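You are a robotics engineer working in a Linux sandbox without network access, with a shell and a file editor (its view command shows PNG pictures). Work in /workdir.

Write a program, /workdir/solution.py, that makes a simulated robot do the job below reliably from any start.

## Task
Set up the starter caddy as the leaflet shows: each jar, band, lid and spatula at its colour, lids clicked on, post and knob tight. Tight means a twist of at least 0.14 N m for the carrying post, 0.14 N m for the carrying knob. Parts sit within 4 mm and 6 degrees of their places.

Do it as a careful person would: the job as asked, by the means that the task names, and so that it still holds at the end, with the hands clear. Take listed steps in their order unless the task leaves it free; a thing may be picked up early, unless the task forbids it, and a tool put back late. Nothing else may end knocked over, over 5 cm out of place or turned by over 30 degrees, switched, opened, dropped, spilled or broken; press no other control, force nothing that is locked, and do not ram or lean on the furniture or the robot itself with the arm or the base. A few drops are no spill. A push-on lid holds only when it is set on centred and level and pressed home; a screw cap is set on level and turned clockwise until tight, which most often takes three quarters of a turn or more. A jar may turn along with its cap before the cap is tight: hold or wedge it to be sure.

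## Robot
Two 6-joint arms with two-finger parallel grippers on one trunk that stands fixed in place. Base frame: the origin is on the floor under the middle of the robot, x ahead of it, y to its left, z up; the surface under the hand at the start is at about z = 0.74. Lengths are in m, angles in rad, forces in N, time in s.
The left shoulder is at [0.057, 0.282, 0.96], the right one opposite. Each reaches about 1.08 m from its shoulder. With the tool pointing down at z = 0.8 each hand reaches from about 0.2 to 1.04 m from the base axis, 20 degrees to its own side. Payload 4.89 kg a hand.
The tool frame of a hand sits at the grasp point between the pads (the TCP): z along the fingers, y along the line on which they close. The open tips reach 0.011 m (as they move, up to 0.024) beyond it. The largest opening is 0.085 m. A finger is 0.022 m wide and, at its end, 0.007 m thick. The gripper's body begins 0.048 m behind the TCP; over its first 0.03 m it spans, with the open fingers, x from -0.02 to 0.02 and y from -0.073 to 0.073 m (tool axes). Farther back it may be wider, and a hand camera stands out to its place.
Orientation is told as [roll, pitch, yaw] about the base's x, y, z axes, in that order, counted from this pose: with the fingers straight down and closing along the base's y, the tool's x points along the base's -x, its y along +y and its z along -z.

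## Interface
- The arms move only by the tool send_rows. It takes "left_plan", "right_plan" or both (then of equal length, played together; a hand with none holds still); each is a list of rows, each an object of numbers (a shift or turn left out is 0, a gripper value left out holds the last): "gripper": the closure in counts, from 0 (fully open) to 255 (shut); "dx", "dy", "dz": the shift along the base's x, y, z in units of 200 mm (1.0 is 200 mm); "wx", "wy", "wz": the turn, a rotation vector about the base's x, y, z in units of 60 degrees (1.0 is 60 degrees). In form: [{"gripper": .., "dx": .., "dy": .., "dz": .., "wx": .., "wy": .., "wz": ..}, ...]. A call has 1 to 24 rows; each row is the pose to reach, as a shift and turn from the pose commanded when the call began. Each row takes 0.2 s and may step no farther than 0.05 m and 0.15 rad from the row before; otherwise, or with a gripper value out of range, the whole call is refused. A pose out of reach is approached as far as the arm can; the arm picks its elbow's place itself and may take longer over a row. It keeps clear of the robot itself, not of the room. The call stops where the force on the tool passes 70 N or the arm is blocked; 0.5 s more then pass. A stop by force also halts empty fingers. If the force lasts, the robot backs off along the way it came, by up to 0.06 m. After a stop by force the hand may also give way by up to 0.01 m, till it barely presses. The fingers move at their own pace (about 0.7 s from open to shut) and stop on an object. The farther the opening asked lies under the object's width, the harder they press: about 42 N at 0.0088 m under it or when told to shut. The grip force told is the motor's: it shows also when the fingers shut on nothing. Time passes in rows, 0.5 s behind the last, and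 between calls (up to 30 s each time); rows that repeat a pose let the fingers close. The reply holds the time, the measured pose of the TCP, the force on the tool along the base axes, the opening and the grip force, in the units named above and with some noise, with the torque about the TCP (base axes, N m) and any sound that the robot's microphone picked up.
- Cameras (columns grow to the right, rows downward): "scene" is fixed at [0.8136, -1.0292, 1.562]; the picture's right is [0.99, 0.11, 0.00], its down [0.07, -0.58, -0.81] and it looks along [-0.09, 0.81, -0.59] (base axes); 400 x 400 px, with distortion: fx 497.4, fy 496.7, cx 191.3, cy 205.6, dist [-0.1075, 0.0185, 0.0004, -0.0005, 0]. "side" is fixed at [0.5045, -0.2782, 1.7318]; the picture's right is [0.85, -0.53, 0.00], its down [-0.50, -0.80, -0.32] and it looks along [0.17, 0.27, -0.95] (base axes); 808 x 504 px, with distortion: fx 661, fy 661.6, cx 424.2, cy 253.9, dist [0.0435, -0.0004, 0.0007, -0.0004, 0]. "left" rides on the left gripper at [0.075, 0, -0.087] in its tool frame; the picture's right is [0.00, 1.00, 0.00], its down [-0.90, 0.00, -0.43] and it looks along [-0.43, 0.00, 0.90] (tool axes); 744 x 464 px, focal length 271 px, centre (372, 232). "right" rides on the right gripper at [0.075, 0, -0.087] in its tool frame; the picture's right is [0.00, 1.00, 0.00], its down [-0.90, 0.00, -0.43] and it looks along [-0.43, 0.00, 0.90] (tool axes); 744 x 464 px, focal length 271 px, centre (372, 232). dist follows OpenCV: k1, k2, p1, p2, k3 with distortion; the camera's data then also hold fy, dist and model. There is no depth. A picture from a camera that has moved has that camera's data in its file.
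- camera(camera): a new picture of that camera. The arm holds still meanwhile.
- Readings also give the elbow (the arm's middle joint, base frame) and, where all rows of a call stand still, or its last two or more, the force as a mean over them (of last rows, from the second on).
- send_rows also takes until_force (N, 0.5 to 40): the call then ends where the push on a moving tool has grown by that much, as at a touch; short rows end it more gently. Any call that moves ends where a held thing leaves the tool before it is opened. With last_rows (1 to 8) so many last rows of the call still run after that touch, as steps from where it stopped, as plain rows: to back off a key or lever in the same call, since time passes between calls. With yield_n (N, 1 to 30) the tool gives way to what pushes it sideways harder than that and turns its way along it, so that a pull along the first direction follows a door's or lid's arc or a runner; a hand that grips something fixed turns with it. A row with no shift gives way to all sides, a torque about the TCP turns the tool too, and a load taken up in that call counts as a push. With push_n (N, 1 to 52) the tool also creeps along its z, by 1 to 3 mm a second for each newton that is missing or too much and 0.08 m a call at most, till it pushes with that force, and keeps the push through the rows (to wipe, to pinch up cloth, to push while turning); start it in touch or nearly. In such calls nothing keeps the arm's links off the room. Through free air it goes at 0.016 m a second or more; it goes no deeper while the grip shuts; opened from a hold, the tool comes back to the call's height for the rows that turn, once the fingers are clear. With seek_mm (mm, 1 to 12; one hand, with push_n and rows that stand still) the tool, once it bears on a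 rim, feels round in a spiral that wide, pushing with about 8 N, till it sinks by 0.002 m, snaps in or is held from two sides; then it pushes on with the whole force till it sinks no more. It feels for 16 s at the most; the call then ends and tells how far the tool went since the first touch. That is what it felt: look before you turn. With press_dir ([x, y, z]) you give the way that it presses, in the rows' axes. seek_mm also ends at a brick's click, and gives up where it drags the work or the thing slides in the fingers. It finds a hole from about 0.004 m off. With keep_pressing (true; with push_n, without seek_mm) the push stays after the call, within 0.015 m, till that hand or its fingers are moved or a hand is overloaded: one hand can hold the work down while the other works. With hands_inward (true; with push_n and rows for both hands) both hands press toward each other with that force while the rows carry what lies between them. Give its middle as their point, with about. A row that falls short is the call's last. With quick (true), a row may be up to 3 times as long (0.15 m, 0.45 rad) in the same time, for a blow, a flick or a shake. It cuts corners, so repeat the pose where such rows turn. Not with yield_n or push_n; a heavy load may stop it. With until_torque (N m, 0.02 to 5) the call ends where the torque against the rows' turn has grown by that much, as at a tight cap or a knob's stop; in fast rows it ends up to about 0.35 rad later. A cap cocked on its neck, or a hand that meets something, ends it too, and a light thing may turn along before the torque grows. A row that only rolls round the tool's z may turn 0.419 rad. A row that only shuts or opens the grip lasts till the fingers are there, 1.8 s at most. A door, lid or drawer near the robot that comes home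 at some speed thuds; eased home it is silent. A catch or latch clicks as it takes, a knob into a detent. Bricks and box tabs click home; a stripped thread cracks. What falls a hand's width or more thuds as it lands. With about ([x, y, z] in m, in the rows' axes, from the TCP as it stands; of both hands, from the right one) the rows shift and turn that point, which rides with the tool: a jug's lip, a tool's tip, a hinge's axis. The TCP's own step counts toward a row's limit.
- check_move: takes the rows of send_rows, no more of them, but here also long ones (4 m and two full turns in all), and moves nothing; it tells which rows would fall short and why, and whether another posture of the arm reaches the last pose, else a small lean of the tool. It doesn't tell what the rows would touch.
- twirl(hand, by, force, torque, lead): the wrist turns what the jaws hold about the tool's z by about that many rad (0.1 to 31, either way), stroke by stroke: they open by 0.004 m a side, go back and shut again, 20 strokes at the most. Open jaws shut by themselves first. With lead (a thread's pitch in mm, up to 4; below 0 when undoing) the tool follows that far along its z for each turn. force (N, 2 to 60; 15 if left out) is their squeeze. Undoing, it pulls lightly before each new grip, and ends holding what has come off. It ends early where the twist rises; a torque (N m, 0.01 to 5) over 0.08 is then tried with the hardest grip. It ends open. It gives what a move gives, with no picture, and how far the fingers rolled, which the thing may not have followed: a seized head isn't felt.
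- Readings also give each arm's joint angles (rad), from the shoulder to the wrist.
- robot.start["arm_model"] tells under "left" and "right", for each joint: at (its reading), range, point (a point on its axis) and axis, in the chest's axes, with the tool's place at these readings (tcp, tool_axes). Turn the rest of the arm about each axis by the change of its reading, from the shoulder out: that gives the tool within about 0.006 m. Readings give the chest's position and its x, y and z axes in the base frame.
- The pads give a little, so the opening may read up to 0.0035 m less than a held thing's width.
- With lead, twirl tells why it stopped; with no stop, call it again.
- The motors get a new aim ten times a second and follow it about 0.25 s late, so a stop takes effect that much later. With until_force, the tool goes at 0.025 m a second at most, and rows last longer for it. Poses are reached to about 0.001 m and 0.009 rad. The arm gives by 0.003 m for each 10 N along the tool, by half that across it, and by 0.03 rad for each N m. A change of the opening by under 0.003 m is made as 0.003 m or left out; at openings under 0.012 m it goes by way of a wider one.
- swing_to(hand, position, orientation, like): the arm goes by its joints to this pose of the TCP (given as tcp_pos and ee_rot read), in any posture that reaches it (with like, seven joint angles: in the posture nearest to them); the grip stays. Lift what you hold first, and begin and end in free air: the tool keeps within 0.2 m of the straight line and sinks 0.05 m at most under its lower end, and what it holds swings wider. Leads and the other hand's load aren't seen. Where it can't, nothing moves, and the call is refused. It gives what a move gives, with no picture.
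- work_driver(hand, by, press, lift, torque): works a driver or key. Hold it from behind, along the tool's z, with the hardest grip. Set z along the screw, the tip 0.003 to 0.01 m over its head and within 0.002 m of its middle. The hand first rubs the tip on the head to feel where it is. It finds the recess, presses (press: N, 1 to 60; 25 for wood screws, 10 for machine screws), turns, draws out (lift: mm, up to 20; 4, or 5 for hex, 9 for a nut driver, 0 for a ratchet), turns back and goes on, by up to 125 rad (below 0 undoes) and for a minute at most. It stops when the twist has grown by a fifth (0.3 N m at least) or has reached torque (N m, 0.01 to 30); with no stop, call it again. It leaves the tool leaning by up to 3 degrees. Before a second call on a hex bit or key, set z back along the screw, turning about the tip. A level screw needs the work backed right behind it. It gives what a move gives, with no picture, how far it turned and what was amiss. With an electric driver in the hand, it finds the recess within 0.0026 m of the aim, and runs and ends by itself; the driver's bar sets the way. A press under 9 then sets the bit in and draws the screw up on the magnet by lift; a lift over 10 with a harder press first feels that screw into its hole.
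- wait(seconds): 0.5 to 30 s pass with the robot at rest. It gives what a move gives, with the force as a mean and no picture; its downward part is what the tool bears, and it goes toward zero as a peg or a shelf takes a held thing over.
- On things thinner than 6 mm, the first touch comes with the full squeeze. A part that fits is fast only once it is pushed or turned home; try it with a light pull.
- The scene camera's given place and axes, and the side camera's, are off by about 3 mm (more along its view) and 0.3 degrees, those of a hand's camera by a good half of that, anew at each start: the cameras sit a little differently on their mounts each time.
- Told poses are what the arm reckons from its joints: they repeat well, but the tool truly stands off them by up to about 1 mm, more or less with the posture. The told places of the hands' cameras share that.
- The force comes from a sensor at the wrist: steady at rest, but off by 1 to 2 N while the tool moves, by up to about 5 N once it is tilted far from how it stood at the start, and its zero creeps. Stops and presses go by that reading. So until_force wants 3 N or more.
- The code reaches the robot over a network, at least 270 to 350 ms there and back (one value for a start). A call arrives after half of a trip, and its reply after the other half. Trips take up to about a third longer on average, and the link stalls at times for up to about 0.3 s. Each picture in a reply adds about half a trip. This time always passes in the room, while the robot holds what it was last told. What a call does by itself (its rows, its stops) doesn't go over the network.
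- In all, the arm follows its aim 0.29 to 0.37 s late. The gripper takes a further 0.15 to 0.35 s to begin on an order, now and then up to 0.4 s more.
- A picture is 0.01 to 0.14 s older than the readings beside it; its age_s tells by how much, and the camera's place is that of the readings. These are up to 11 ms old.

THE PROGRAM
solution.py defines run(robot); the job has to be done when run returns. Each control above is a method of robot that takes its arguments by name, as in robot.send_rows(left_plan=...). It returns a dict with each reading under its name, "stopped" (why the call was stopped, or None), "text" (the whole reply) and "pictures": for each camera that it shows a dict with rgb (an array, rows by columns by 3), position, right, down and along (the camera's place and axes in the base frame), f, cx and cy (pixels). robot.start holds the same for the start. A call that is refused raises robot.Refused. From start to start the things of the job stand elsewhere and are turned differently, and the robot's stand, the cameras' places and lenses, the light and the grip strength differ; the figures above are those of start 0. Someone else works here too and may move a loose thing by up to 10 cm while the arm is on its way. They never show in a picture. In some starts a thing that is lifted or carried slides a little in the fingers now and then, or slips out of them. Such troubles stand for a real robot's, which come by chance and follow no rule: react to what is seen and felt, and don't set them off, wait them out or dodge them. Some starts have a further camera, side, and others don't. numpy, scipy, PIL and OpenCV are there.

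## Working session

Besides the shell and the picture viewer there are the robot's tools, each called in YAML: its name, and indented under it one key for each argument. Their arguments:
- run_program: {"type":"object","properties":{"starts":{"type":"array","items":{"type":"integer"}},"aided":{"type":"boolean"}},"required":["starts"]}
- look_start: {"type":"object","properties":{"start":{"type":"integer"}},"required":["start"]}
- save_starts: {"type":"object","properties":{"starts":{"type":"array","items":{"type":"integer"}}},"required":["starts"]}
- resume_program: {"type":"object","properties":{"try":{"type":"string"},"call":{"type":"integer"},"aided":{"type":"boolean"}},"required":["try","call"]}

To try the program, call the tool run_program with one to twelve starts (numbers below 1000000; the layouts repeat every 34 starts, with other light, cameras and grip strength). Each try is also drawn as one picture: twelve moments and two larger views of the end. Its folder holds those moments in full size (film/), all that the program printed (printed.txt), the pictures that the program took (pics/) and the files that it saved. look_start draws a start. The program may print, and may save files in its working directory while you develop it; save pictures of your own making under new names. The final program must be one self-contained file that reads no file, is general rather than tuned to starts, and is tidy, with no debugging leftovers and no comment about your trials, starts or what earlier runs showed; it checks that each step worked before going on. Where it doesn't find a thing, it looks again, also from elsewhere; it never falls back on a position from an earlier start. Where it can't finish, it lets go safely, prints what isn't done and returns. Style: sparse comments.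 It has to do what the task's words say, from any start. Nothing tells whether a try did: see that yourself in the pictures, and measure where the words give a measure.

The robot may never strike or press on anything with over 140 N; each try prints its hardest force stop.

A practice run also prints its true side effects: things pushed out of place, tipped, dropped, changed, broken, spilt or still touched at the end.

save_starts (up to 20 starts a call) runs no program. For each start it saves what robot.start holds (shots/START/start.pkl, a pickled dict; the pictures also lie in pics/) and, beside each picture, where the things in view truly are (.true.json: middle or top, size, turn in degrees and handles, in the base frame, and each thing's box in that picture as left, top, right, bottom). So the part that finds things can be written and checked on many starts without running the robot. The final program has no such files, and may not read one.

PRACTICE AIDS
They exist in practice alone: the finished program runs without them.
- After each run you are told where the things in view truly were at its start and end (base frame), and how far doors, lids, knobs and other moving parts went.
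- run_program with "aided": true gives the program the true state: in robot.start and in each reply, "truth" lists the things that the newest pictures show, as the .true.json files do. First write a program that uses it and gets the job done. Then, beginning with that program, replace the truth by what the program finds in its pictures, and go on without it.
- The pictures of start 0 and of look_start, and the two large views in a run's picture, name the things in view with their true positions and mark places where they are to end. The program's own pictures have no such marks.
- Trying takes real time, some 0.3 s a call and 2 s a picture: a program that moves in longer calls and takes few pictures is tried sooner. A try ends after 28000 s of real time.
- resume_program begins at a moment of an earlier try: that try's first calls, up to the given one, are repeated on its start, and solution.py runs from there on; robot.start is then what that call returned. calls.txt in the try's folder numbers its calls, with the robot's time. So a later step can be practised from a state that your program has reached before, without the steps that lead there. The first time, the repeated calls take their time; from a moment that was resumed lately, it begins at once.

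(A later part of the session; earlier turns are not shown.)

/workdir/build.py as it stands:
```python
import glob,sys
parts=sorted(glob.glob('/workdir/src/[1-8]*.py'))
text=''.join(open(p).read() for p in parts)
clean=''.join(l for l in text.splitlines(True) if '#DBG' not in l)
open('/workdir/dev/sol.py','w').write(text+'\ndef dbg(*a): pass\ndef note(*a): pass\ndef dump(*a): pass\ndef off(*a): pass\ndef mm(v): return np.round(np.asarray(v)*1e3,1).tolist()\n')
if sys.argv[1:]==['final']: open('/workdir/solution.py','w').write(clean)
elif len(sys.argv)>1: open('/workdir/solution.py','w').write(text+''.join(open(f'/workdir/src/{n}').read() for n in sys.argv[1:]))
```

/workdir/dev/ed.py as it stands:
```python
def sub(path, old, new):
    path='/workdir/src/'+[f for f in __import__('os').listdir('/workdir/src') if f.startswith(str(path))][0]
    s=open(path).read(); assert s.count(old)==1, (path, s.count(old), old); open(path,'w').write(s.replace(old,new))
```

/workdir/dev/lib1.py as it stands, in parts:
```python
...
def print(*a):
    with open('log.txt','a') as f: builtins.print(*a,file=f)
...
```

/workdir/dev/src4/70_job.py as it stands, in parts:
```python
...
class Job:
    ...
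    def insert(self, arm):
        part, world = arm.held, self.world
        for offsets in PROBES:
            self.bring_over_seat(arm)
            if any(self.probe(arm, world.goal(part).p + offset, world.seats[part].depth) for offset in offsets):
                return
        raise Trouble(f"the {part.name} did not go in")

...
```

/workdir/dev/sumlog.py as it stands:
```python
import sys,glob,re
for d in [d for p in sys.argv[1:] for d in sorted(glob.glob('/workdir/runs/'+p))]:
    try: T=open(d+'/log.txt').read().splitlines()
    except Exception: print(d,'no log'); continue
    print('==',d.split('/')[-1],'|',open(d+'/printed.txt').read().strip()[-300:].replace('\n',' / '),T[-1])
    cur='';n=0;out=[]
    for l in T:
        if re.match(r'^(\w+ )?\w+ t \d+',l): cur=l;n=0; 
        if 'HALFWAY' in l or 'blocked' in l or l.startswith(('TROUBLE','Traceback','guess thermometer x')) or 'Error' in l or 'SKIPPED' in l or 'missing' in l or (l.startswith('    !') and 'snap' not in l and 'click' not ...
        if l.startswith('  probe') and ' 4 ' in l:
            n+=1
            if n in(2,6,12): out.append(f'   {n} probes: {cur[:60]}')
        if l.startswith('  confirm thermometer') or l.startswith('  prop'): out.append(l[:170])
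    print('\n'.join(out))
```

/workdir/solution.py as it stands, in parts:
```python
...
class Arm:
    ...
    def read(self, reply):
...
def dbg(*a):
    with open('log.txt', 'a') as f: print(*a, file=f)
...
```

run_program:
  starts: [158,159,160,161,162,163,164,166,167,168,169,173]

```text
start 158: the program ran to its end; ended at 1584 s after 645 calls; force stops 0; side effects: none; picture: runs/028_start158/film.png
truly, at the start (base frame, m): caddy base middle [0.698, -0.03, 0.76], turned 46.0 degrees; rye starter jar middle [0.46, -0.03, 0.779], turned -133.0 degrees; level band middle [0.738, -0.215, 0.746], turned -134.0 degrees; jar spatula middle [0.804, -0.261, 0.812], turned -48.0 degrees; wheat starter jar middle [0.516, 0.149, 0.779], turned -15.0 degrees; level band middle [0.608, -0.273, 0.746], turned -80.0 degrees; jar spatula middle [0.898, -0.176, 0.812], turned -48.0 degrees; spelt starter jar middle [0.404, 0.065, 0.779], turned 24.0 degrees; level band middle [0.859, -0.079, 0.746], turned -40.0 degrees; jar spatula middle [0.742, -0.317, 0.812], turned -48.0 degrees; barley starter jar middle [0.548, 0.031, 0.779], turned -100.0 degrees; level band middle [0.797, -0.137, 0.746], turned -153.0 degrees; jar spatula middle [0.835, -0.233, 0.812], turned -48.0 degrees; long thermometer middle [0.543, -0.147, 0.75], turned -85.0 degrees; marker pen middle [0.773, -0.289, 0.81], turned -48.0 degrees; jar lid middle [0.582, 0.317, 0.748], turned -84.0 degrees
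truly, at the end (base frame, m): caddy base middle [0.698, -0.03, 0.76], turned 46.0 degrees; rye starter jar middle [0.633, -0.037, 0.789], turned -142.0 degrees; level band middle [0.634, -0.038, 0.796], turned 80.0 degrees; jar spatula middle [0.596, -0.075, 0.812], turned 46.0 degrees; wheat starter jar middle [0.703, 0.035, 0.789], turned -16.0 degrees; level band middle [0.703, 0.035, 0.796], turned 51.0 degrees; jar spatula middle [0.739, 0.073, 0.812], turned 46.0 degrees; spelt starter jar middle [0.693, -0.096, 0.789], turned 14.0 degrees; level band middle [0.694, -0.096, 0.796], turned -100.0 degrees; jar spatula middle [0.656, -0.134, 0.812], turned -135.0 degrees; barley starter jar middle [0.765, -0.024, 0.789], turned -75.0 degrees; level band middle [0.764, -0.024, 0.796], turned 172.0 degrees; jar spatula middle [0.801, 0.014, 0.812], turned 46.0 degrees; long thermometer middle [0.741, -0.076, 0.801], turned 147.0 degrees; marker pen middle [0.653, 0.012, 0.81], turned -58.0 degrees; jar lid middle [0.633, -0.037, 0.823], turned -23.0 degrees
The caddy is set up.

start 159: the program ran to its end; ended at 1448 s after 601 calls; force stops 0; side effects: none; picture: runs/028_start159/film.png
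truly, at the start (base frame, m): caddy base middle [0.62, -0.032, 0.76], turned -46.0 degrees; rye starter jar middle [0.403, -0.039, 0.779], turned 0.0 degrees; level band middle [0.691, -0.224, 0.746], turned 157.0 degrees; jar spatula middle [0.817, -0.251, 0.812], turned -44.0 degrees; wheat starter jar middle [0.644, 0.229, 0.779], turned -80.0 degrees; level band middle [0.562, -0.198, 0.746], turned 177.0 degrees; jar spatula middle [0.905, -0.161, 0.812], turned -44.0 degrees; spelt starter jar middle [0.448, 0.066, 0.779], turned -50.0 degrees; level band middle [0.859, -0.067, 0.746], turned 154.0 degrees; jar spatula middle [0.759, -0.311, 0.812], turned -44.0 degrees; barley starter jar middle [0.563, 0.171, 0.779], turned -39.0 degrees; level band middle [0.787, 0.003, 0.746], turned 151.0 degrees; jar spatula middle [0.847, -0.221, 0.812], turned -44.0 degrees; long thermometer middle [0.874, -0.19, 0.801], turned -44.0 degrees; marker pen middle [0.788, -0.281, 0.81], turned -44.0 degrees; jar lid middle [0.53, 0.321, 0.748], turned 101.0 degrees
truly, at the end (base frame, m): caddy base middle [0.62, -0.033, 0.76], turned -46.0 degrees; rye starter jar middle [0.616, 0.031, 0.789], turned 20.0 degrees; level band middle [0.616, 0.032, 0.796], turned -173.0 degrees; jar spatula middle [0.579, 0.07, 0.812], turned -47.0 degrees; wheat starter jar middle [0.685, -0.041, 0.789], turned -80.0 degrees; level band middle [0.685, -0.04, 0.796], turned -153.0 degrees; jar spatula middle [0.721, -0.078, 0.812], turned -46.0 degrees; spelt starter jar middle [0.555, -0.026, 0.789], turned -60.0 degrees; level band middle [0.555, -0.027, 0.796], turned 6.0 degrees; jar spatula middle [0.519, 0.012, 0.812], turned -47.0 degrees; barley starter jar middle [0.624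, -0.098, 0.789], turned -39.0 degrees; level band middle [0.624, -0.098, 0.796], turned 21.0 degrees; jar spatula middle [0.661, -0.137, 0.812], turned -46.0 degrees; long thermometer middle [0.572, -0.079, 0.801], turned -43.0 degrees; marker pen middle [0.664, 0.01, 0.81], turned -24.0 degrees; jar lid middle [0.616, 0.031, 0.823], turned 142.0 degrees
The caddy is set up.

start 160: the program ran to its end; ended at 1383 s after 574 calls; force stops 0; side effects: none; picture: runs/028_start160/film.png
truly, at the start (base frame, m): caddy base middle [0.626, 0.117, 0.76], turned -45.0 degrees; rye starter jar middle [0.442, 0.029, 0.779], turned -71.0 degrees; level band middle [0.689, -0.071, 0.746], turned 1.0 degrees; jar spatula middle [0.792, -0.114, 0.812], turned -42.0 degrees; wheat starter jar middle [0.584, 0.346, 0.779], turned -43.0 degrees; level band middle [0.615, -0.14, 0.746], turned -81.0 degrees; jar spatula middle [0.877, -0.021, 0.812], turned -42.0 degrees; spelt starter jar middle [0.45, 0.223, 0.779], turned -46.0 degrees; level band middle [0.85, 0.092, 0.746], turned 171.0 degrees; jar spatula middle [0.735, -0.176, 0.812], turned -42.0 degrees; barley starter jar middle [0.707, 0.255, 0.779], turned -39.0 degrees; level band middle [0.784, 0.024, 0.746], turned -53.0 degrees; jar spatula middle [0.821, -0.083, 0.812], turned -42.0 degrees; long thermometer middle [0.56, -0.012, 0.75], turned 11.0 degrees; marker pen middle [0.764, -0.145, 0.81], turned -42.0 degrees; jar lid middle [0.543, 0.421, 0.748], turned -58.0 degrees
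truly, at the end (base frame, m): caddy base middle [0.626, 0.117, 0.76], turned -45.0 degrees; rye starter jar middle [0.62, 0.182, 0.789], turned 9.0 degrees; level band middle [0.621, 0.182, 0.796], turned 80.0 degrees; jar spatula middle [0.582, 0.219, 0.812], turned -45.0 degrees; wheat starter jar middle [0.691, 0.111, 0.789], turned -104.0 degrees; level band middle [0.691, 0.111, 0.796], turned -1.0 degrees; jar spatula middle [0.728, 0.074, 0.812], turned -45.0 degrees; spelt starter jar middle [0.561, 0.122, 0.789], turned -56.0 degrees; level band middle [0.561, 0.122, 0.796], turned 41.0 degrees; jar spatula middle [0.524, 0.16, 0.812], turned -47.0 degrees; barley starter jar middle [0.632, 0.051, 0.789], turned -79.0 degrees; level band middle [0.631, 0.051, 0.796], turned -163.0 degrees; jar spatula middle [0.669, 0.015, 0.812], turned -46.0 degrees; long thermometer middle [0.58, 0.07, 0.801], turned 132.0 degrees; marker pen middle [0.669, 0.16, 0.81], turned -33.0 degrees; jar lid middle [0.62, 0.182, 0.823], turned -28.0 degrees
The caddy is set up.

start 161: the program ran to its end; ended at 1501 s after 618 calls; force stops 0; side effects: none; picture: runs/028_start161/film.png
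truly, at the start (base frame, m): caddy base middle [0.619, -0.023, 0.76], turned -137.0 degrees; rye starter jar middle [0.4, -0.015, 0.779], turned -159.0 degrees; level band middle [0.731, -0.127, 0.746], turned -53.0 degrees; jar spatula middle [0.799, -0.192, 0.812], turned -50.0 degrees; wheat starter jar middle [0.599, 0.172, 0.779], turned 79.0 degrees; level band middle [0.63, -0.214, 0.746], turned -51.0 degrees; jar spatula middle [0.896, -0.112, 0.812], turned -50.0 degrees; spelt starter jar middle [0.487, 0.097, 0.779], turned -68.0 degrees; level band middle [0.837, 0.046, 0.746], turned -35.0 degrees; jar spatula middle [0.735, -0.246, 0.812], turned -50.0 degrees; barley starter jar middle [0.413, 0.146, 0.779], turned -81.0 degrees; level band middle [0.792, -0.069, 0.746], turned -43.0 degrees; jar spatula middle [0.832, -0.165, 0.812], turned -50.0 degrees; long thermometer middle [0.996, -0.043, 0.75], turned 55.0 degrees; marker pen middle [0.767, -0.219, 0.81], turned -50.0 degrees; jar lid middle [0.547, 0.356, 0.748], turned 79.0 degrees
truly, at the end (base frame, m): caddy base middle [0.619, -0.024, 0.76], turned -137.0 degrees; rye starter jar middle [0.684, -0.02, 0.789], turned -149.0 degrees; level band middle [0.684, -0.019, 0.796], turned -60.0 degrees; jar spatula middle [0.723, 0.017, 0.812], turned 43.0 degrees; wheat starter jar middle [0.611, -0.089, 0.789], turned 89.0 degrees; level band middle [0.611, -0.089, 0.796], turned -61.0 degrees; jar spatula middle [0.572, -0.125, 0.812], turned 44.0 degrees; spelt starter jar middle [0.626, 0.041, 0.789], turned -68.0 degrees; level band middle [0.626, 0.042, 0.796], turned 114.0 degrees; jar spatula middle [0.665, 0.077, 0.812], turned 42.0 degrees; barley starter jar middle [0.554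, -0.027, 0.789], turned -102.0 degrees; level band middle [0.554, -0.027, 0.796], turned 84.0 degrees; jar spatula middle [0.515, -0.064, 0.812], turned 43.0 degrees; long thermometer middle [0.573, 0.023, 0.801], turned 32.0 degrees; marker pen middle [0.661, -0.069, 0.81], turned -70.0 degrees; jar lid middle [0.684, -0.02, 0.823], turned 39.0 degrees
The caddy is set up.

start 162: the program ran to its end; ended at 1595 s after 626 calls; force stops 0; side effects: none; picture: runs/028_start162/film.png
truly, at the start (base frame, m): caddy base middle [0.696, 0.046, 0.76], turned -45.0 degrees; rye starter jar middle [0.494, 0.03, 0.779], turned 50.0 degrees; level band middle [0.805, -0.163, 0.746], turned -56.0 degrees; jar spatula middle [0.882, -0.198, 0.812], turned -45.0 degrees; wheat starter jar middle [0.661, 0.254, 0.779], turned 147.0 degrees; level band middle [0.641, -0.128, 0.746], turned -74.0 degrees; jar spatula middle [0.971, -0.109, 0.812], turned -45.0 degrees; spelt starter jar middle [0.503, 0.142, 0.779], turned 145.0 degrees; level band middle [0.893, 0.048, 0.746], turned -52.0 degrees; jar spatula middle [0.823, -0.258, 0.812], turned -45.0 degrees; barley starter jar middle [0.583, 0.216, 0.779], turned 137.0 degrees; level band middle [0.908, -0.058, 0.746], turned -36.0 degrees; jar spatula middle [0.912, -0.169, 0.812], turned -45.0 degrees; long thermometer middle [0.724, -0.272, 0.75], turned -150.0 degrees; marker pen middle [0.852, -0.228, 0.81], turned -45.0 degrees; jar lid middle [0.675, 0.432, 0.748], turned 34.0 degrees
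truly, at the end (base frame, m): caddy base middle [0.696, 0.046, 0.76], turned -45.0 degrees; rye starter jar middle [0.69, 0.111, 0.789], turned 70.0 degrees; level band middle [0.69, 0.111, 0.796], turned 14.0 degrees; jar spatula middle [0.653, 0.148, 0.812], turned -46.0 degrees; wheat starter jar middle [0.762, 0.041, 0.789], turned 98.0 degrees; level band middle [0.762, 0.04, 0.796], turned -3.0 degrees; jar spatula middle [0.798, 0.003, 0.812], turned -46.0 degrees; spelt starter jar middle [0.631, 0.052, 0.789], turned 145.0 degrees; level band middle [0.631, 0.051, 0.796], turned 18.0 degrees; jar spatula middle [0.593, 0.089, 0.812], turned -46.0 degrees; barley starter jar middle [0.702, -0.018, 0.789], turned 107.0 degrees; level band middle [0.702, -0.018, 0.796], turned 5.0 degrees; jar spatula middle [0.74, -0.056, 0.812], turned -46.0 degrees; long thermometer middle [0.649, 0.0, 0.801], turned 140.0 degrees; marker pen middle [0.739, 0.09, 0.81], turned -36.0 degrees; jar lid middle [0.69, 0.111, 0.823], turned -6.0 degrees
The caddy is set up.

start 163: the program ran to its end; ended at 1623 s after 686 calls; force stops 0; side effects: none; picture: runs/028_start163/film.png
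truly, at the start (base frame, m): caddy base middle [0.626, 0.117, 0.76], turned -45.0 degrees; rye starter jar middle [0.477, 0.038, 0.779], turned 160.0 degrees; level band middle [0.692, -0.099, 0.746], turned 147.0 degrees; jar spatula middle [0.8, -0.122, 0.812], turned -47.0 degrees; wheat starter jar middle [0.649, 0.32, 0.779], turned 66.0 degrees; level band middle [0.548, -0.04, 0.746], turned -82.0 degrees; jar spatula middle [0.893, -0.037, 0.812], turned -47.0 degrees; spelt starter jar middle [0.439, 0.237, 0.779], turned -30.0 degrees; level band middle [0.806, 0.16, 0.746], turned -86.0 degrees; jar spatula middle [0.739, -0.179, 0.812], turned -47.0 degrees; barley starter jar middle [0.545, 0.28, 0.779], turned -42.0 degrees; level band middle [0.78, -0.023, 0.746], turned 36.0 degrees; jar spatula middle [0.831, -0.094, 0.812], turned -47.0 degrees; long thermometer middle [1.014, 0.088, 0.75], turned -122.0 degrees; marker pen middle [0.77, -0.151, 0.81], turned -47.0 degrees; jar lid middle [0.578, 0.374, 0.748], turned -133.0 degrees
truly, at the end (base frame, m): caddy base middle [0.626, 0.117, 0.76], turned -48.0 degrees; rye starter jar middle [0.624, 0.182, 0.789], turned -120.0 degrees; level band middle [0.624, 0.182, 0.796], turned -143.0 degrees; jar spatula middle [0.588, 0.221, 0.812], turned -48.0 degrees; wheat starter jar middle [0.691, 0.108, 0.789], turned 17.0 degrees; level band middle [0.691, 0.108, 0.796], turned -12.0 degrees; jar spatula middle [0.726, 0.069, 0.812], turned -48.0 degrees; spelt starter jar middle [0.561, 0.126, 0.789], turned -40.0 degrees; level band middle [0.561, 0.125, 0.796], turned 143.0 degrees; jar spatula middle [0.525, 0.166, 0.812], turned -48.0 degrees; barley starter jar middle [0.629, 0.051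, 0.789], turned -83.0 degrees; level band middle [0.629, 0.051, 0.796], turned 97.0 degrees; jar spatula middle [0.664, 0.012, 0.812], turned -48.0 degrees; long thermometer middle [0.577, 0.073, 0.801], turned -23.0 degrees; marker pen middle [0.672, 0.158, 0.81], turned -47.0 degrees; jar lid middle [0.624, 0.182, 0.823], turned -103.0 degrees
The caddy is set up.

start 164: the program ran to its end; ended at 1579 s after 644 calls; force stops 0; side effects: none; picture: runs/028_start164/film.png
truly, at the start (base frame, m): caddy base middle [0.626, 0.046, 0.76], turned -45.0 degrees; rye starter jar middle [0.406, 0.049, 0.779], turned -2.0 degrees; level band middle [0.556, -0.131, 0.746], turned 126.0 degrees; jar spatula middle [0.766, -0.199, 0.812], turned -44.0 degrees; wheat starter jar middle [0.69, 0.2, 0.779], turned 137.0 degrees; level band middle [0.627, -0.188, 0.746], turned 21.0 degrees; jar spatula middle [0.854, -0.109, 0.812], turned -44.0 degrees; spelt starter jar middle [0.456, 0.127, 0.779], turned 48.0 degrees; level band middle [0.855, 0.049, 0.746], turned -134.0 degrees; jar spatula middle [0.707, -0.259, 0.812], turned -44.0 degrees; barley starter jar middle [0.549, 0.218, 0.779], turned -1.0 degrees; level band middle [0.778, -0.047, 0.746], turned -32.0 degrees; jar spatula middle [0.795, -0.169, 0.812], turned -44.0 degrees; long thermometer middle [0.827, 0.064, 0.755], turned -106.0 degrees; marker pen middle [0.736, -0.229, 0.81], turned -44.0 degrees; jar lid middle [0.54, 0.357, 0.748], turned -170.0 degrees
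truly, at the end (base frame, m): caddy base middle [0.625, 0.046, 0.76], turned -45.0 degrees; rye starter jar middle [0.62, 0.11, 0.789], turned 78.0 degrees; level band middle [0.62, 0.11, 0.796], turned -146.0 degrees; jar spatula middle [0.582, 0.148, 0.812], turned -48.0 degrees; wheat starter jar middle [0.69, 0.04, 0.789], turned 98.0 degrees; level band middle [0.691, 0.039, 0.796], turned 100.0 degrees; jar spatula middle [0.728, 0.003, 0.812], turned -45.0 degrees; spelt starter jar middle [0.56, 0.051, 0.789], turned 38.0 degrees; level band middle [0.56, 0.051, 0.796], turned 106.0 degrees; jar spatula middle [0.522, 0.089, 0.812], turned -46.0 degrees; barley starter jar middle [0.631, -0.02, 0.789], turned -1.0 degrees; level band middle [0.631, -0.019, 0.796], turned -142.0 degrees; jar spatula middle [0.668, -0.057, 0.812], turned -46.0 degrees; long thermometer middle [0.578, 0.0, 0.801], turned 148.0 degrees; marker pen middle [0.668, 0.089, 0.81], turned -35.0 degrees; jar lid middle [0.62, 0.11, 0.823], turned -129.0 degrees
The caddy is set up.

start 166: the program ran to its end; ended at 1437 s after 594 calls; force stops 0; side effects: none; picture: runs/028_start166/film.png
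truly, at the start (base frame, m): caddy base middle [0.674, 0.009, 0.76], turned -42.0 degrees; rye starter jar middle [0.506, -0.051, 0.779], turned 52.0 degrees; level band middle [0.684, -0.219, 0.746], turned -42.0 degrees; jar spatula middle [0.792, -0.245, 0.812], turned -47.0 degrees; wheat starter jar middle [0.617, 0.228, 0.779], turned 64.0 degrees; level band middle [0.568, -0.112, 0.746], turned -6.0 degrees; jar spatula middle [0.884, -0.16, 0.812], turned -47.0 degrees; spelt starter jar middle [0.433, 0.027, 0.779], turned -93.0 degrees; level band middle [0.9, 0.011, 0.746], turned -146.0 degrees; jar spatula middle [0.73, -0.302, 0.812], turned -47.0 degrees; barley starter jar middle [0.497, 0.106, 0.779], turned -40.0 degrees; level band middle [0.838, -0.073, 0.746], turned -52.0 degrees; jar spatula middle [0.823, -0.217, 0.812], turned -47.0 degrees; long thermometer middle [0.851, -0.187, 0.801], turned -47.0 degrees; marker pen middle [0.761, -0.274, 0.81], turned -47.0 degrees; jar lid middle [0.6, 0.364, 0.748], turned 148.0 degrees
truly, at the end (base frame, m): caddy base middle [0.674, 0.009, 0.76], turned -42.0 degrees; rye starter jar middle [0.665, 0.074, 0.789], turned 32.0 degrees; level band middle [0.664, 0.073, 0.796], turned -5.0 degrees; jar spatula middle [0.625, 0.109, 0.812], turned -42.0 degrees; wheat starter jar middle [0.739, 0.007, 0.789], turned 24.0 degrees; level band middle [0.739, 0.007, 0.796], turned 14.0 degrees; jar spatula middle [0.779, -0.028, 0.812], turned -42.0 degrees; spelt starter jar middle [0.609, 0.011, 0.789], turned -83.0 degrees; level band middle [0.61, 0.011, 0.796], turned -128.0 degrees; jar spatula middle [0.569, 0.046, 0.812], turned -43.0 degrees; barley starter jar middle [0.683, -0.056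, 0.789], turned -59.0 degrees; level band middle [0.684, -0.056, 0.796], turned 177.0 degrees; jar spatula middle [0.723, -0.091, 0.812], turned -43.0 degrees; long thermometer middle [0.63, -0.04, 0.801], turned -48.0 degrees; marker pen middle [0.715, 0.055, 0.81], turned -32.0 degrees; jar lid middle [0.665, 0.074, 0.823], turned 108.0 degrees
The caddy is set up.

start 167: the program ran to its end; ended at 1478 s after 592 calls; force stops 0; side effects: none; picture: runs/028_start167/film.png
truly, at the start (base frame, m): caddy base middle [0.661, 0.011, 0.76], turned -45.0 degrees; rye starter jar middle [0.528, -0.081, 0.779], turned 106.0 degrees; level band middle [0.755, -0.173, 0.746], turned 56.0 degrees; jar spatula middle [0.854, -0.221, 0.812], turned -43.0 degrees; wheat starter jar middle [0.622, 0.218, 0.779], turned -71.0 degrees; level band middle [0.627, -0.203, 0.746], turned -64.0 degrees; jar spatula middle [0.939, -0.128, 0.812], turned -43.0 degrees; spelt starter jar middle [0.472, -0.007, 0.779], turned -45.0 degrees; level band middle [0.869, 0.035, 0.746], turned 1.0 degrees; jar spatula middle [0.797, -0.282, 0.812], turned -43.0 degrees; barley starter jar middle [0.529, 0.142, 0.779], turned -49.0 degrees; level band middle [0.841, -0.108, 0.746], turned -128.0 degrees; jar spatula middle [0.882, -0.19, 0.812], turned -43.0 degrees; long thermometer middle [0.707, -0.307, 0.75], turned 46.0 degrees; marker pen middle [0.825, -0.252, 0.81], turned -43.0 degrees; jar lid middle [0.542, 0.344, 0.748], turned -32.0 degrees
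truly, at the end (base frame, m): caddy base middle [0.661, 0.011, 0.76], turned -45.0 degrees; rye starter jar middle [0.655, 0.075, 0.789], turned 96.0 degrees; level band middle [0.656, 0.076, 0.796], turned 96.0 degrees; jar spatula middle [0.618, 0.113, 0.812], turned -45.0 degrees; wheat starter jar middle [0.727, 0.005, 0.789], turned -111.0 degrees; level band middle [0.727, 0.004, 0.796], turned 16.0 degrees; jar spatula middle [0.763, -0.033, 0.812], turned -45.0 degrees; spelt starter jar middle [0.596, 0.016, 0.789], turned -35.0 degrees; level band middle [0.596, 0.016, 0.796], turned -119.0 degrees; jar spatula middle [0.559, 0.054, 0.812], turned -45.0 degrees; barley starter jar middle [0.667, -0.055, 0.789], turned -69.0 degrees; level band middle [0.667, -0.055, 0.796], turned 103.0 degrees; jar spatula middle [0.704, -0.092, 0.812], turned -46.0 degrees; long thermometer middle [0.615, -0.036, 0.801], turned 125.0 degrees; marker pen middle [0.704, 0.054, 0.81], turned -33.0 degrees; jar lid middle [0.655, 0.075, 0.823], turned 7.0 degrees
The caddy is set up.

start 168: the program ran to its end; ended at 1532 s after 599 calls; force stops 0; side effects: none; picture: runs/028_start168/film.png
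truly, at the start (base frame, m): caddy base middle [0.775, 0.04, 0.76], turned -90.0 degrees; rye starter jar middle [0.629, 0.239, 0.779], turned -154.0 degrees; level band middle [0.707, -0.126, 0.746], turned -97.0 degrees; jar spatula middle [0.752, -0.262, 0.812], turned -88.0 degrees; wheat starter jar middle [0.92, 0.183, 0.779], turned 160.0 degrees; level band middle [0.618, -0.032, 0.746], turned -153.0 degrees; jar spatula middle [0.878, -0.258, 0.812], turned -88.0 degrees; spelt starter jar middle [0.627, 0.14, 0.779], turned -86.0 degrees; level band middle [0.912, -0.126, 0.746], turned -101.0 degrees; jar spatula middle [0.668, -0.265, 0.812], turned -88.0 degrees; barley starter jar middle [0.771, 0.232, 0.779], turned -100.0 degrees; level band middle [0.92, -0.043, 0.746], turned -83.0 degrees; jar spatula middle [0.794, -0.261, 0.812], turned -88.0 degrees; long thermometer middle [0.721, -0.193, 0.75], turned -90.0 degrees; marker pen middle [0.71, -0.264, 0.81], turned -88.0 degrees; jar lid middle [0.991, 0.326, 0.748], turned 151.0 degrees
truly, at the end (base frame, m): caddy base middle [0.774, 0.04, 0.76], turned -90.0 degrees; rye starter jar middle [0.816, 0.091, 0.789], turned -144.0 degrees; level band middle [0.816, 0.09, 0.796], turned -27.0 degrees; jar spatula middle [0.815, 0.143, 0.812], turned -90.0 degrees; wheat starter jar middle [0.816, -0.011, 0.789], turned 170.0 degrees; level band middle [0.815, -0.011, 0.796], turned -173.0 degrees; jar spatula middle [0.816, -0.063, 0.812], turned -89.0 degrees; spelt starter jar middle [0.732, 0.09, 0.789], turned -86.0 degrees; level band middle [0.731, 0.09, 0.796], turned -110.0 degrees; jar spatula middle [0.731, 0.143, 0.812], turned -91.0 degrees; barley starter jar middle [0.732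, -0.01, 0.789], turned -100.0 degrees; level band middle [0.732, -0.01, 0.796], turned -74.0 degrees; jar spatula middle [0.731, -0.062, 0.812], turned -90.0 degrees; long thermometer middle [0.708, 0.04, 0.801], turned 79.0 degrees; marker pen middle [0.835, 0.04, 0.81], turned -68.0 degrees; jar lid middle [0.816, 0.091, 0.823], turned 77.0 degrees
The caddy is set up.

start 169: the program ran to its end; ended at 1586 s after 619 calls; force stops 0; side effects: none; picture: runs/028_start169/film.png
truly, at the start (base frame, m): caddy base middle [0.638, -0.032, 0.76], turned -51.0 degrees; rye starter jar middle [0.382, -0.013, 0.779], turned -168.0 degrees; level band middle [0.731, -0.205, 0.746], turned -74.0 degrees; jar spatula middle [0.805, -0.255, 0.812], turned -45.0 degrees; wheat starter jar middle [0.583, 0.184, 0.779], turned 86.0 degrees; level band middle [0.644, -0.261, 0.746], turned 62.0 degrees; jar spatula middle [0.894, -0.166, 0.812], turned -45.0 degrees; spelt starter jar middle [0.463, 0.072, 0.779], turned -50.0 degrees; level band middle [0.871, -0.004, 0.746], turned -168.0 degrees; jar spatula middle [0.746, -0.315, 0.812], turned -45.0 degrees; barley starter jar middle [0.515, 0.138, 0.779], turned -47.0 degrees; level band middle [0.824, -0.108, 0.746], turned -29.0 degrees; jar spatula middle [0.835, -0.226, 0.812], turned -45.0 degrees; long thermometer middle [0.998, -0.004, 0.75], turned -126.0 degrees; marker pen middle [0.776, -0.285, 0.81], turned -45.0 degrees; jar lid middle [0.518, 0.254, 0.748], turned 158.0 degrees
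truly, at the end (base frame, m): caddy base middle [0.637, -0.031, 0.76], turned -51.0 degrees; rye starter jar middle [0.638, 0.035, 0.789], turned -168.0 degrees; level band middle [0.638, 0.035, 0.796], turned -34.0 degrees; jar spatula middle [0.605, 0.075, 0.812], turned -52.0 degrees; wheat starter jar middle [0.702, -0.043, 0.789], turned 76.0 degrees; level band middle [0.702, -0.042, 0.796], turned 96.0 degrees; jar spatula middle [0.735, -0.084, 0.812], turned -51.0 degrees; spelt starter jar middle [0.573, -0.019, 0.789], turned -61.0 degrees; level band middle [0.573, -0.018, 0.796], turned -158.0 degrees; jar spatula middle [0.539, 0.022, 0.812], turned -52.0 degrees; barley starter jar middle [0.636, -0.096, 0.789], turned -66.0 degrees; level band middle [0.636, -0.096, 0.796], turned 11.0 degrees; jar spatula middle [0.669, -0.138, 0.812], turned -52.0 degrees; long thermometer middle [0.586, -0.073, 0.801], turned 165.0 degrees; marker pen middle [0.685, 0.008, 0.81], turned -25.0 degrees; jar lid middle [0.638, 0.035, 0.823], turned 148.0 degrees
The caddy is set up.

start 173: the program ran to its end; ended at 1546 s after 638 calls; force stops 0; side effects: none; picture: runs/028_start173/film.png
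truly, at the start (base frame, m): caddy base middle [0.661, 0.011, 0.76], turned -45.0 degrees; rye starter jar middle [0.455, -0.007, 0.779], turned 16.0 degrees; level band middle [0.736, -0.195, 0.746], turned -58.0 degrees; jar spatula middle [0.841, -0.22, 0.812], turned -45.0 degrees; wheat starter jar middle [0.616, 0.234, 0.779], turned -145.0 degrees; level band middle [0.631, -0.162, 0.746], turned -22.0 degrees; jar spatula middle [0.93, -0.131, 0.812], turned -45.0 degrees; spelt starter jar middle [0.477, 0.092, 0.779], turned -41.0 degrees; level band middle [0.858, 0.018, 0.746], turned 17.0 degrees; jar spatula middle [0.781, -0.279, 0.812], turned -45.0 degrees; barley starter jar middle [0.544, 0.2, 0.779], turned -45.0 degrees; level band middle [0.816, -0.095, 0.746], turned 11.0 degrees; jar spatula middle [0.87, -0.19, 0.812], turned -45.0 degrees; long thermometer middle [1.035, -0.125, 0.75], turned 111.0 degrees; marker pen middle [0.811, -0.249, 0.81], turned -45.0 degrees; jar lid middle [0.593, 0.361, 0.748], turned 86.0 degrees
truly, at the end (base frame, m): caddy base middle [0.66, 0.011, 0.76], turned -47.0 degrees; rye starter jar middle [0.658, 0.076, 0.789], turned 36.0 degrees; level band middle [0.657, 0.075, 0.796], turned -18.0 degrees; jar spatula middle [0.621, 0.114, 0.812], turned -47.0 degrees; wheat starter jar middle [0.725, 0.003, 0.789], turned -145.0 degrees; level band middle [0.726, 0.003, 0.796], turned 8.0 degrees; jar spatula middle [0.761, -0.037, 0.812], turned -47.0 degrees; spelt starter jar middle [0.596, 0.019, 0.789], turned -41.0 degrees; level band middle [0.596, 0.019, 0.796], turned 37.0 degrees; jar spatula middle [0.56, 0.058, 0.812], turned -48.0 degrees; barley starter jar middle [0.664, -0.054, 0.789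], turned -46.0 degrees; level band middle [0.664, -0.054, 0.796], turned 42.0 degrees; jar spatula middle [0.699, -0.094, 0.812], turned -47.0 degrees; long thermometer middle [0.613, -0.035, 0.801], turned 146.0 degrees; marker pen middle [0.706, 0.053, 0.81], turned -35.0 degrees; jar lid middle [0.658, 0.076, 0.823], turned 116.0 degrees
The caddy is set up.
```

```bash
cd /workdir; python dev/sumlog.py '028*' | grep -v "  prop"; grep -c "rose to the torque\|torque" runs/028*/log.txt | tr '\n' ' '; grep "twirl\|slow" runs/028_start163/log.txt | cut -c1-220
```

```text
== 028_start158 | The caddy is set up. cpu 66
  confirm thermometer 117 0.83 0.79 [0.7, -0.4, -0.3] [-58.0, -50.5] mid [-3.1, -0.4]  
   TROUBLE the blue spatula stands askew
  confirm thermometer 118 0.93 0.79 [0.4, 0.2, -0.0] [-59.8, -64.6] mid [-3.5, -0.3]  
  confirm thermometer 127 0.9 0.81 [0.1, 0.3, 0.3] [-62.0, -66.5] mid [-3.4, -0.2]  
== 028_start159 | The caddy is set up. cpu 58
   2 probes: red spatula t 1253 right lean 0 w 21.0 39.0 cost 0.8 
  confirm thermometer 118 0.74 0.77 [-0.2, 0.1, -1.0] [-60.4, -55.5] mid [-0.2, -3.7]  
  confirm thermometer 119 0.84 0.75 [0.4, 0.2, 0.9] [-72.3, -61.3] mid [-0.1, -3.9]  
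== 028_start160 | The caddy is set up. cpu 62
  confirm thermometer 118 0.88 0.8 [0.7, -0.3, 0.2] [-60.1, -57.0] mid [0.6, -3.4]  
  confirm thermometer 119 0.91 0.72 [0.4, -0.0, 0.3] [-58.1, -70.0] mid [0.7, -3.8]  
== 028_start161 | The caddy is set up. cpu 80
   thermometer t 1328 right lean 109 w 36.0 54.0 cost 8.2 HALFWAY
  confirm thermometer 127 0.9 0.78 [-0.3, -0.5, 0.1] [-52.9, 53.6] mid [0.6, -3.1]  
  confirm thermometer 128 0.85 0.68 [0.3, -0.8, 0.3] [-61.7, 64.0] mid [0.4, -3.2]  
== 028_start162 | The caddy is set up. cpu 69
   TROUBLE the post is not where it was
   TROUBLE the red jar is not where it was
  confirm thermometer 130 0.87 0.8 [-0.2, 0.3, 0.3] [-53.2, -61.5] mid [-0.0, -3.5]  
  confirm thermometer 131 0.88 0.76 [-0.1, 0.7, 0.3] [-61.1, -70.9] mid [-0.2, -3.7]  
== 028_start163 | The caddy is set up. cpu 76
       ! 1385 left ['stopped in row 4 (left hand): the held thing left the tool; the commanded pose is now the measured one']
   TROUBLE the thermometer slipped out of the fingers
   2 probes: thermometer t 1416 left lean -52 w 36.0 54.0 cost 7.9 
   6 probes: thermometer t 1416 left lean -52 w 36.0 54.0 cost 7.9 
  confirm thermometer 136 0.83 0.76 [0.5, -0.6, -0.3] [-68.0, -40.9] mid [-0.0, -3.4]  
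  confirm thermometer 137 0.89 0.79 [0.4, -0.1, 0.1] [-70.8, -49.8] mid [-0.3, -3.6]  
== 028_start164 | The caddy is set up. cpu 95
   green band blocked by thermometer
   thermometer t 732 right lean 79 w 36.0 54.0 cost 5.9 HALFWAY
   2 probes: thermometer t 1467 right lean 52 w 36.0 54.0 cost 2.6 
  confirm thermometer 130 0.8 0.78 [-0.3, 0.1, 0.9] [-61.5, -56.1] mid [-0.4, -3.9]  
  confirm thermometer 131 0.91 0.74 [-0.5, 0.8, 0.8] [-60.7, -61.1] mid [-0.9, -3.6]  
== 028_start166 | The caddy is set up. cpu 58
  confirm thermometer 117 0.79 0.75 [-0.0, 0.0, -0.8] [-50.5, -61.4] mid [0.1, -3.5]  
  confirm thermometer 118 0.91 0.71 [0.0, 0.8, 0.3] [-56.3, -70.3] mid [-0.2, -3.5]  
== 028_start167 | The caddy is set up. cpu 61
       ! 969 right ['stopped in row 1 (right hand): the held thing left the tool; the commanded pose is now the measured one']
   TROUBLE the right arm fell short: stopped in row 1 (right hand): the held thing left the tool; the commanded pose is now the measured one
  confirm thermometer 119 0.83 0.77 [0.4, -0.5, 0.2] [-60.0, -57.2] mid [0.5, -3.7]  
  confirm thermometer 120 0.89 0.73 [0.2, 0.7, 0.4] [-59.2, -66.2] mid [-0.1, -3.3]  
== 028_start168 | The caddy is set up. cpu 56
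  confirm thermometer 117 0.85 0.75 [0.1, 0.2, -0.1] [-82.3, -2.3] mid [-0.1, -3.5]  
  confirm thermometer 118 0.89 0.71 [0.4, -0.2, 0.1] [-89.3, -2.3] mid [0.3, -3.6]  
== 028_start169 | The caddy is set up. cpu 87
   thermometer t 1408 right lean 75 w 36.0 54.0 cost 6.8 HALFWAY
  confirm thermometer 127 0.87 0.82 [0.3, -0.6, 0.2] [-66.6, -54.3] mid [0.7, -3.9]  
  confirm thermometer 128 0.87 0.77 [0.7, -0.2, 0.1] [-75.9, -62.8] mid [0.6, -4.1]  
== 028_start173 | The caddy is set up. cpu 77
   thermometer t 1336 right lean 116 w 5.0 23.0 cost 9.4 HALFWAY
   2 probes: thermometer t 1414 left lean 38 w 36.0 54.0 cost 2.7 
  confirm thermometer 130 0.86 0.84 [0.3, -0.1, 0.1] [-49.9, -55.8] mid [0.7, -3.0]  
  confirm thermometer 131 0.88 0.78 [0.1, -0.0, 0.2] [-51.3, -68.5] mid [0.9, -3.7]  
runs/028_start158/log.txt:3 runs/028_start159/log.txt:3 runs/028_start160/log.txt:4 runs/028_start161/log.txt:3 runs/028_start162/log.txt:3 runs/028_start163/log.txt:4 runs/028_start164/log.txt:3 runs/028_start166/log.txt:4 runs/028_start167/log.txt:3 runs/028_start168/log.txt:3 runs/028_start169/log.txt:3 runs/028_start173/log.txt:3   twirl 243 [624.7, 116.1, 883.7] ['fingers rolled: 17.244', 'strokes: 7']
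  slow 0.5 []
  slow -0.26 ['stopped in row 11 (right hand): the torque grew by the amount asked; the commanded pose is now the measured one']
  twirl 281 [624.5, 116.0, 883.8] ['fingers rolled: 0.0', 'strokes: 2', 'stopped: the twist at the wrist rose to the torque asked for']
  twirl 401 [626.3, 117.1, 926.0] ['fingers rolled: 18.047', 'strokes: 7']
  twirl 468 [626.4, 117.2, 922.8] ['fingers rolled: 16.057', 'strokes: 6']
  slow 0.5 []
  slow 0.5 []
  slow 0.47 ['stopped in row 24 (left hand): the torque grew by the amount asked; the commanded pose is now the measured one']
  twirl 526 [626.0, 117.5, 922.0] ['fingers rolled: 0.0', 'strokes: 2', 'stopped: the twist at the wrist rose to the torque asked for']
```

```bash
cd /workdir; grep -v "cand\|^found\|  base" runs/028_start167/log.txt | grep -B12 -A22 "fell short" | cut -c1-200; echo =====; grep -v "cand\|^found\|  base" runs/028_start162/log.txt | grep -B4 -A14 "post is not" | cut -c1-200; echo ====; grep -v "cand\|^found\|  base" runs/028_start158/log.txt | grep -A7 "^blue spatula t\|confirm blue spatula" | grep -v "confirm [^b]" | cut -c1-200
```

```text
blue lid t 905 right lean 0 w 55.0 73.0 cost 1.7 
  sight 65 0.89 0.9 [-0.1, 0.3, 0.0] tilt [0.0, 0.0]
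  gripped 54.2 24.3 [0.6, -0.2, -0.3]
  hold 66 0.91 [-0.3, 0.0, 0.1] 0.0 
  hold 67 0.77 [0.0, -0.0, 0.0] 0.0 
  probe [0.0, 0.0] [-0.0, -0.4] 4 True height -0.1 of 11.7 [-0.2, -0.2] [-0.1, -1.5, 0.0]
  confirm blue lid 68 0.64 0.52 [0.1, -0.1, -0.1] [0.3, -3.2] mid [0.2, -0.1]  
 fasten blue lid t 946 right lean 15 cost 1.6
  press 20 [0.3, 0.7, -2.5] 
    ! 968 right ['heard: snap', 'stopped in row 24 (right hand): the force on the tool changed by as much as was asked; the commanded pose now ']
  press 40 [0.4, 0.6, -3.7] heard: snap
    ! 969 right ['stopped in row 1 (right hand): the held thing left the tool; the commanded pose is now the measured one']
TROUBLE the right arm fell short: stopped in row 1 (right hand): the held thing left the tool; the commanded pose is now the measured one
 fasten blue lid t 969 right lean 15 cost 1.6
  confirm blue lid 71 0.84 0.84 [0.5, -0.6, -1.2] [1.8, 5.8] mid [0.8, -0.0]  
green lid t 977 right lean 0 w 55.0 73.0 cost 1.7 
  sight 72 0.89 0.95 [-0.1, -0.5, 0.0] tilt [0.0, 0.0]
  gripped 55.0 24.8 [0.1, -0.3, -0.2]
  hold 73 0.95 [-0.2, 0.1, 0.1] 0.0 
  hold 74 0.92 [-0.0, -0.1, 0.0] 0.0 
  probe [0.0, 0.0] [0.3, -0.4] 4 True height -0.1 of 11.7 [0.5, -0.2] [0.0, -0.9, 0.0]
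  confirm green lid 75 0.74 0.71 [0.2, -0.2, 0.0] [1.6, -2.5] mid [0.3, 0.1]  
 fasten green lid t 1018 right lean 15 cost 1.6
    ! 1030 right ['heard: snap', 'stopped in row 20 (right hand): the force on the tool changed by as much as was asked; the commanded pose now ']
  press 20 [0.1, 0.6, -3.8] heard: snap
  confirm green lid 77 0.84 0.85 [-0.1, -0.3, -1.1] [5.9, -4.8] mid [0.1, -0.3]  
yellow lid t 1032 right lean 0 w 55.0 73.0 cost 1.7 
  sight 78 0.89 0.8 [-0.7, 0.5, 0.0] tilt [0.0, 0.0]
  gripped 55.0 26.6 [-0.4, 0.5, 0.6]
  hold 79 0.85 [-0.1, 0.1, 0.1] 0.0 
  hold 80 0.91 [0.0, -0.0, 0.1] 0.0 
  probe [0.0, 0.0] [0.0, -0.2] 4 True height -0.2 of 11.7 [0.5, -0.0] [0.2, -1.3, -0.4]
  confirm yellow lid 81 0.67 0.5 [0.3, -0.5, 0.1] [3.0, -2.7] mid [0.6, -0.2]  
 fasten yellow lid t 1076 right lean 15 cost 1.7
    ! 1092 right ['heard: snap', 'stopped in row 19 (right hand): the force on the tool changed by as much as was asked; the commanded pose now ']
=====
  locate thermometer [723.9, -271.9, 755.0] [14, 15, 16] 0.74 [750.8, -319.4, 741.4]
  close [14, 15, 16, 17, 18] 0.76 [750.6, -319.4, 741.4] 81 
post t 116 right lean -30 w 22.0 40.0 cost 3.6 
  sight 19 0.24 0.39 [-0.3, 0.6, 0.0] tilt [0.1, 1.5]
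TROUBLE the post is not where it was
  locate post [1004.7, -74.7, 787.0] [21, 22, 23] 0.84 [1004.6, -74.7, 746.0]
  close [21, 22, 23, 24, 25] 0.86 [1004.5, -74.5, 746.0] 0 
post t 168 right lean 30 w 22.0 40.0 cost 3.6 
  sight 26 0.83 0.72 [1.3, 0.3, 0.0] tilt [-0.2, 0.1]
  gripped 21.6 30.9 [-0.0, -0.1, -0.0]
  hold 28 0.85 [-0.8, 0.1, -0.1] 0.0 
  hold 29 0.78 [1.0, 0.1, 1.3] 0.0 
  probe [0.0, 0.0] [0.5, 0.9] 4 True height -0.9 of 9.0 [-0.2, 0.4] [-1.1, 1.0, -0.6]
  confirm post 30 0.8 0.84 [0.4, 0.4, 0.2] [8.2, 7.7] mid [-0.0, 1.3]  
 fasten post t 215 right lean 0 cost 0.0
  twirl 289 [695.5, 47.0, 883.6] ['fingers rolled: 17.244', 'strokes: 7']
  slow 0.5 []
  slow -0.24 ['stopped in row 11 (right hand): the torque grew by the amount asked; the commanded pose is now the measured one']
  twirl 328 [696.0, 47.1, 883.6] ['fingers rolled: 0.0', 'strokes: 2', 'stopped: the twist at the wrist rose to the torque asked for']
====
blue spatula t 1178 right lean 0 w 21.0 39.0 cost 1.0 
  sight 88 0.94 0.88 [-0.1, 0.7, 0.0] tilt [0.1, -0.7]
  gripped 22.3 35.0 [0.1, -0.0, 0.2]
  hold 90 0.94 [-0.5, 0.1, -0.0] 0.1 
  hold 91 0.96 [0.0, 0.0, 0.0] 0.1 
  probe [0.0, 0.0] [0.0, 0.3] 4 True height 0.3 of 22.0 [-0.3, 0.5] [-1.6, 0.2, 1.0]
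  confirm blue spatula 92 0.93 0.92 [-0.1, 0.1, 0.0] [-9.0, -4.9] mid [-0.7, 0.3] -1 
green spatula t 1226 right lean 0 w 21.0 39.0 cost 0.7 
  sight 93 0.94 0.93 [-0.7, 1.8, 0.0] tilt [1.6, 1.9]
  gripped 22.1 36.3 [0.1, 0.1, -0.1]
  hold 95 0.93 [-0.5, 0.1, -0.0] 0.0 
  hold 96 0.9 [0.1, 0.3, 0.3] 0.2 
  probe [0.0, 0.0] [-0.1, 0.3] 4 True height -0.1 of 22.0 [0.3, 0.1] [-0.9, 0.6, 1.6]
--
  confirm blue spatula 118 0.66 0.82 [0.3, -0.1, 0.0] [-0.2, 3.0] mid [0.3, -0.2] -8 
TROUBLE the blue spatula stands askew
blue spatula t 1502 left lean 0 w 6.0 24.0 cost 0.2 
  sight 122 0.51 0.74 [-0.6, 0.0, -0.0] tilt [1.8, 2.3]
  gripped 6.0 35.0 [-0.4, 0.0, -0.5]
  hold 124 0.87 [0.4, 0.5, -0.0] 0.3 
  hold 125 0.82 [-0.1, -0.1, -0.0] 0.0 
  probe [0.0, 0.0] [0.6, -0.1] 4 True height 0.1 of 22.0 [0.2, -0.6] [0.4, 0.3, 0.8]
  confirm blue spatula 126 0.72 0.59 [-0.3, -0.1, 0.0] [-2.3, -10.6] mid [-0.9, -0.2] 0 
  confirm blue lid 127 0.83 0.77 [1.6, -0.3, -1.2] [-7.1, 14.7] mid [1.0, -1.3]  
--
  confirm blue spatula 127 0.73 0.84 [0.8, -0.0, 0.5] [-0.4, 2.0] mid [0.6, -0.5] 0 
cpu 66
```

```bash
cd /workdir; python build.py final; cp solution.py /tmp/final_v1.py; wc solution.py; grep -n "DBG\|dbg\|traceback\|open(\|pickle\|truth\|import " solution.py; python - <<'E'
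import ast,builtins,symtable
s=open('solution.py').read()
top=symtable.symtable(s,'s','exec'); g={x.get_name() for x in top.get_symbols() if x.is_assigned() or x.is_imported() or x.is_namespace()}
def walk(t):
    for x in t.get_symbols():
        if x.is_global() and x.is_referenced() and x.get_name() not in g and not hasattr(builtins,x.get_name()): print('undefined',t.get_name(),x.get_name())
    for c in t.get_children(): walk(c)
walk(top); print('ok')
E
tail -75 solution.py
```

```text
  2127  12621 105909 solution.py
2:import contextlib
3:import copy
4:import functools
5:import itertools
6:import math
8:import cv2
9:import numpy as np
10:from scipy.ndimage import maximum_filter, uniform_filter
11:from scipy.spatial.transform import Rotation
ok
        return True

    def recover(self, trouble):
        world, plan = self.world, self.plan
        if plan and plan.part.pose and not plan.origin:
            plan.arm.failures.append(plan.target)
        if isinstance(trouble, Lost):
            world.lose(trouble.part)
        if plan and plan.arm.held:
            self.put_back(plan)
        if isinstance(trouble, Lost) and trouble.part is world.base:
            self.attempt(world.base, self.locate)

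    def put_back(self, plan):
        arm, part = plan.arm, plan.part
        (plan.goal, plan.depth), plan.halfway = plan.origin, True
        try:
            self.set_down(plan)
        except Trouble as trouble:
            with contextlib.suppress(Trouble):
                if arm.held:
                    arm.feel((TABLE - arm.aim.p[2]) * Z)
                    self.release(plan, part.pose)
        arm.held = None
        self.world.lose(part)

    def install(self, part):
        for _ in range(TRIES):
            if self.finished(part) or not self.attempt(part, self.advance):
                return

    def inspect(self):
        """Looks the caddy over from all sides."""
        world = self.world
        views = self.look_at(world.base.pose.p + 0.09 * Z, 4, 0.17)
        self.attempt(world.base, lambda base: self.measure_base(views))
        covered = [world.needs.get(part) for part in world.seated]
        for part in [part for part in world.seated if part not in covered]:
            self.attempt(part, lambda part: self.confirm(part, views))

    def work(self):
        world = self.world
        self.survey()
        for _ in range(3):
            for step in world.steps:
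                for part in step * 2:
                    if part not in world.needs or self.finished(world.needs[part]):
                        self.install(part)
            self.inspect()
            if all(map(self.finished, world.parts)):
                break
        for part in world.parts:
            if not part.pose:
                self.attempt(part, self.locate)

    def withdraw(self):
        if self.plan and self.plan.arm.held:
            self.put_back(self.plan)
        for arm in self.arms:
            with contextlib.suppress(Trouble):
                arm.travel(arm.rest, FULL_OPENING)


def run(robot):
    job = Job(robot)
    try:
        job.work()
    except Exception as trouble:
        print(f"Stopped: {trouble}.")
    job.withdraw()
    undone = [part for part in job.world.parts if not job.finished(part)]
    for part in undone:
        print(f"Not done: the {part.name} ({job.reasons.get(part, 'its turn did not come')}).")
    if not undone:
        print("The caddy is set up.")
```

```bash
cd /workdir; python - <<'E'
import sys; sys.path.insert(0,'dev')
from ed import sub
sub(70,"""        except Trouble as trouble:
            dbg('TROUBLE in put back', trouble)  #DBG""","""        except Trouble:
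            dbg('TROUBLE in put back', traceback.format_exc())  #DBG""")
E
python build.py final; diff /tmp/final_v1.py solution.py; cp solution.py /tmp/final_v1.py; md5sum solution.py
```

```text
2071c2071
<         except Trouble as trouble:
---
>         except Trouble:
22414a4a9073b0c470bc3cc14ad57793  solution.py
```

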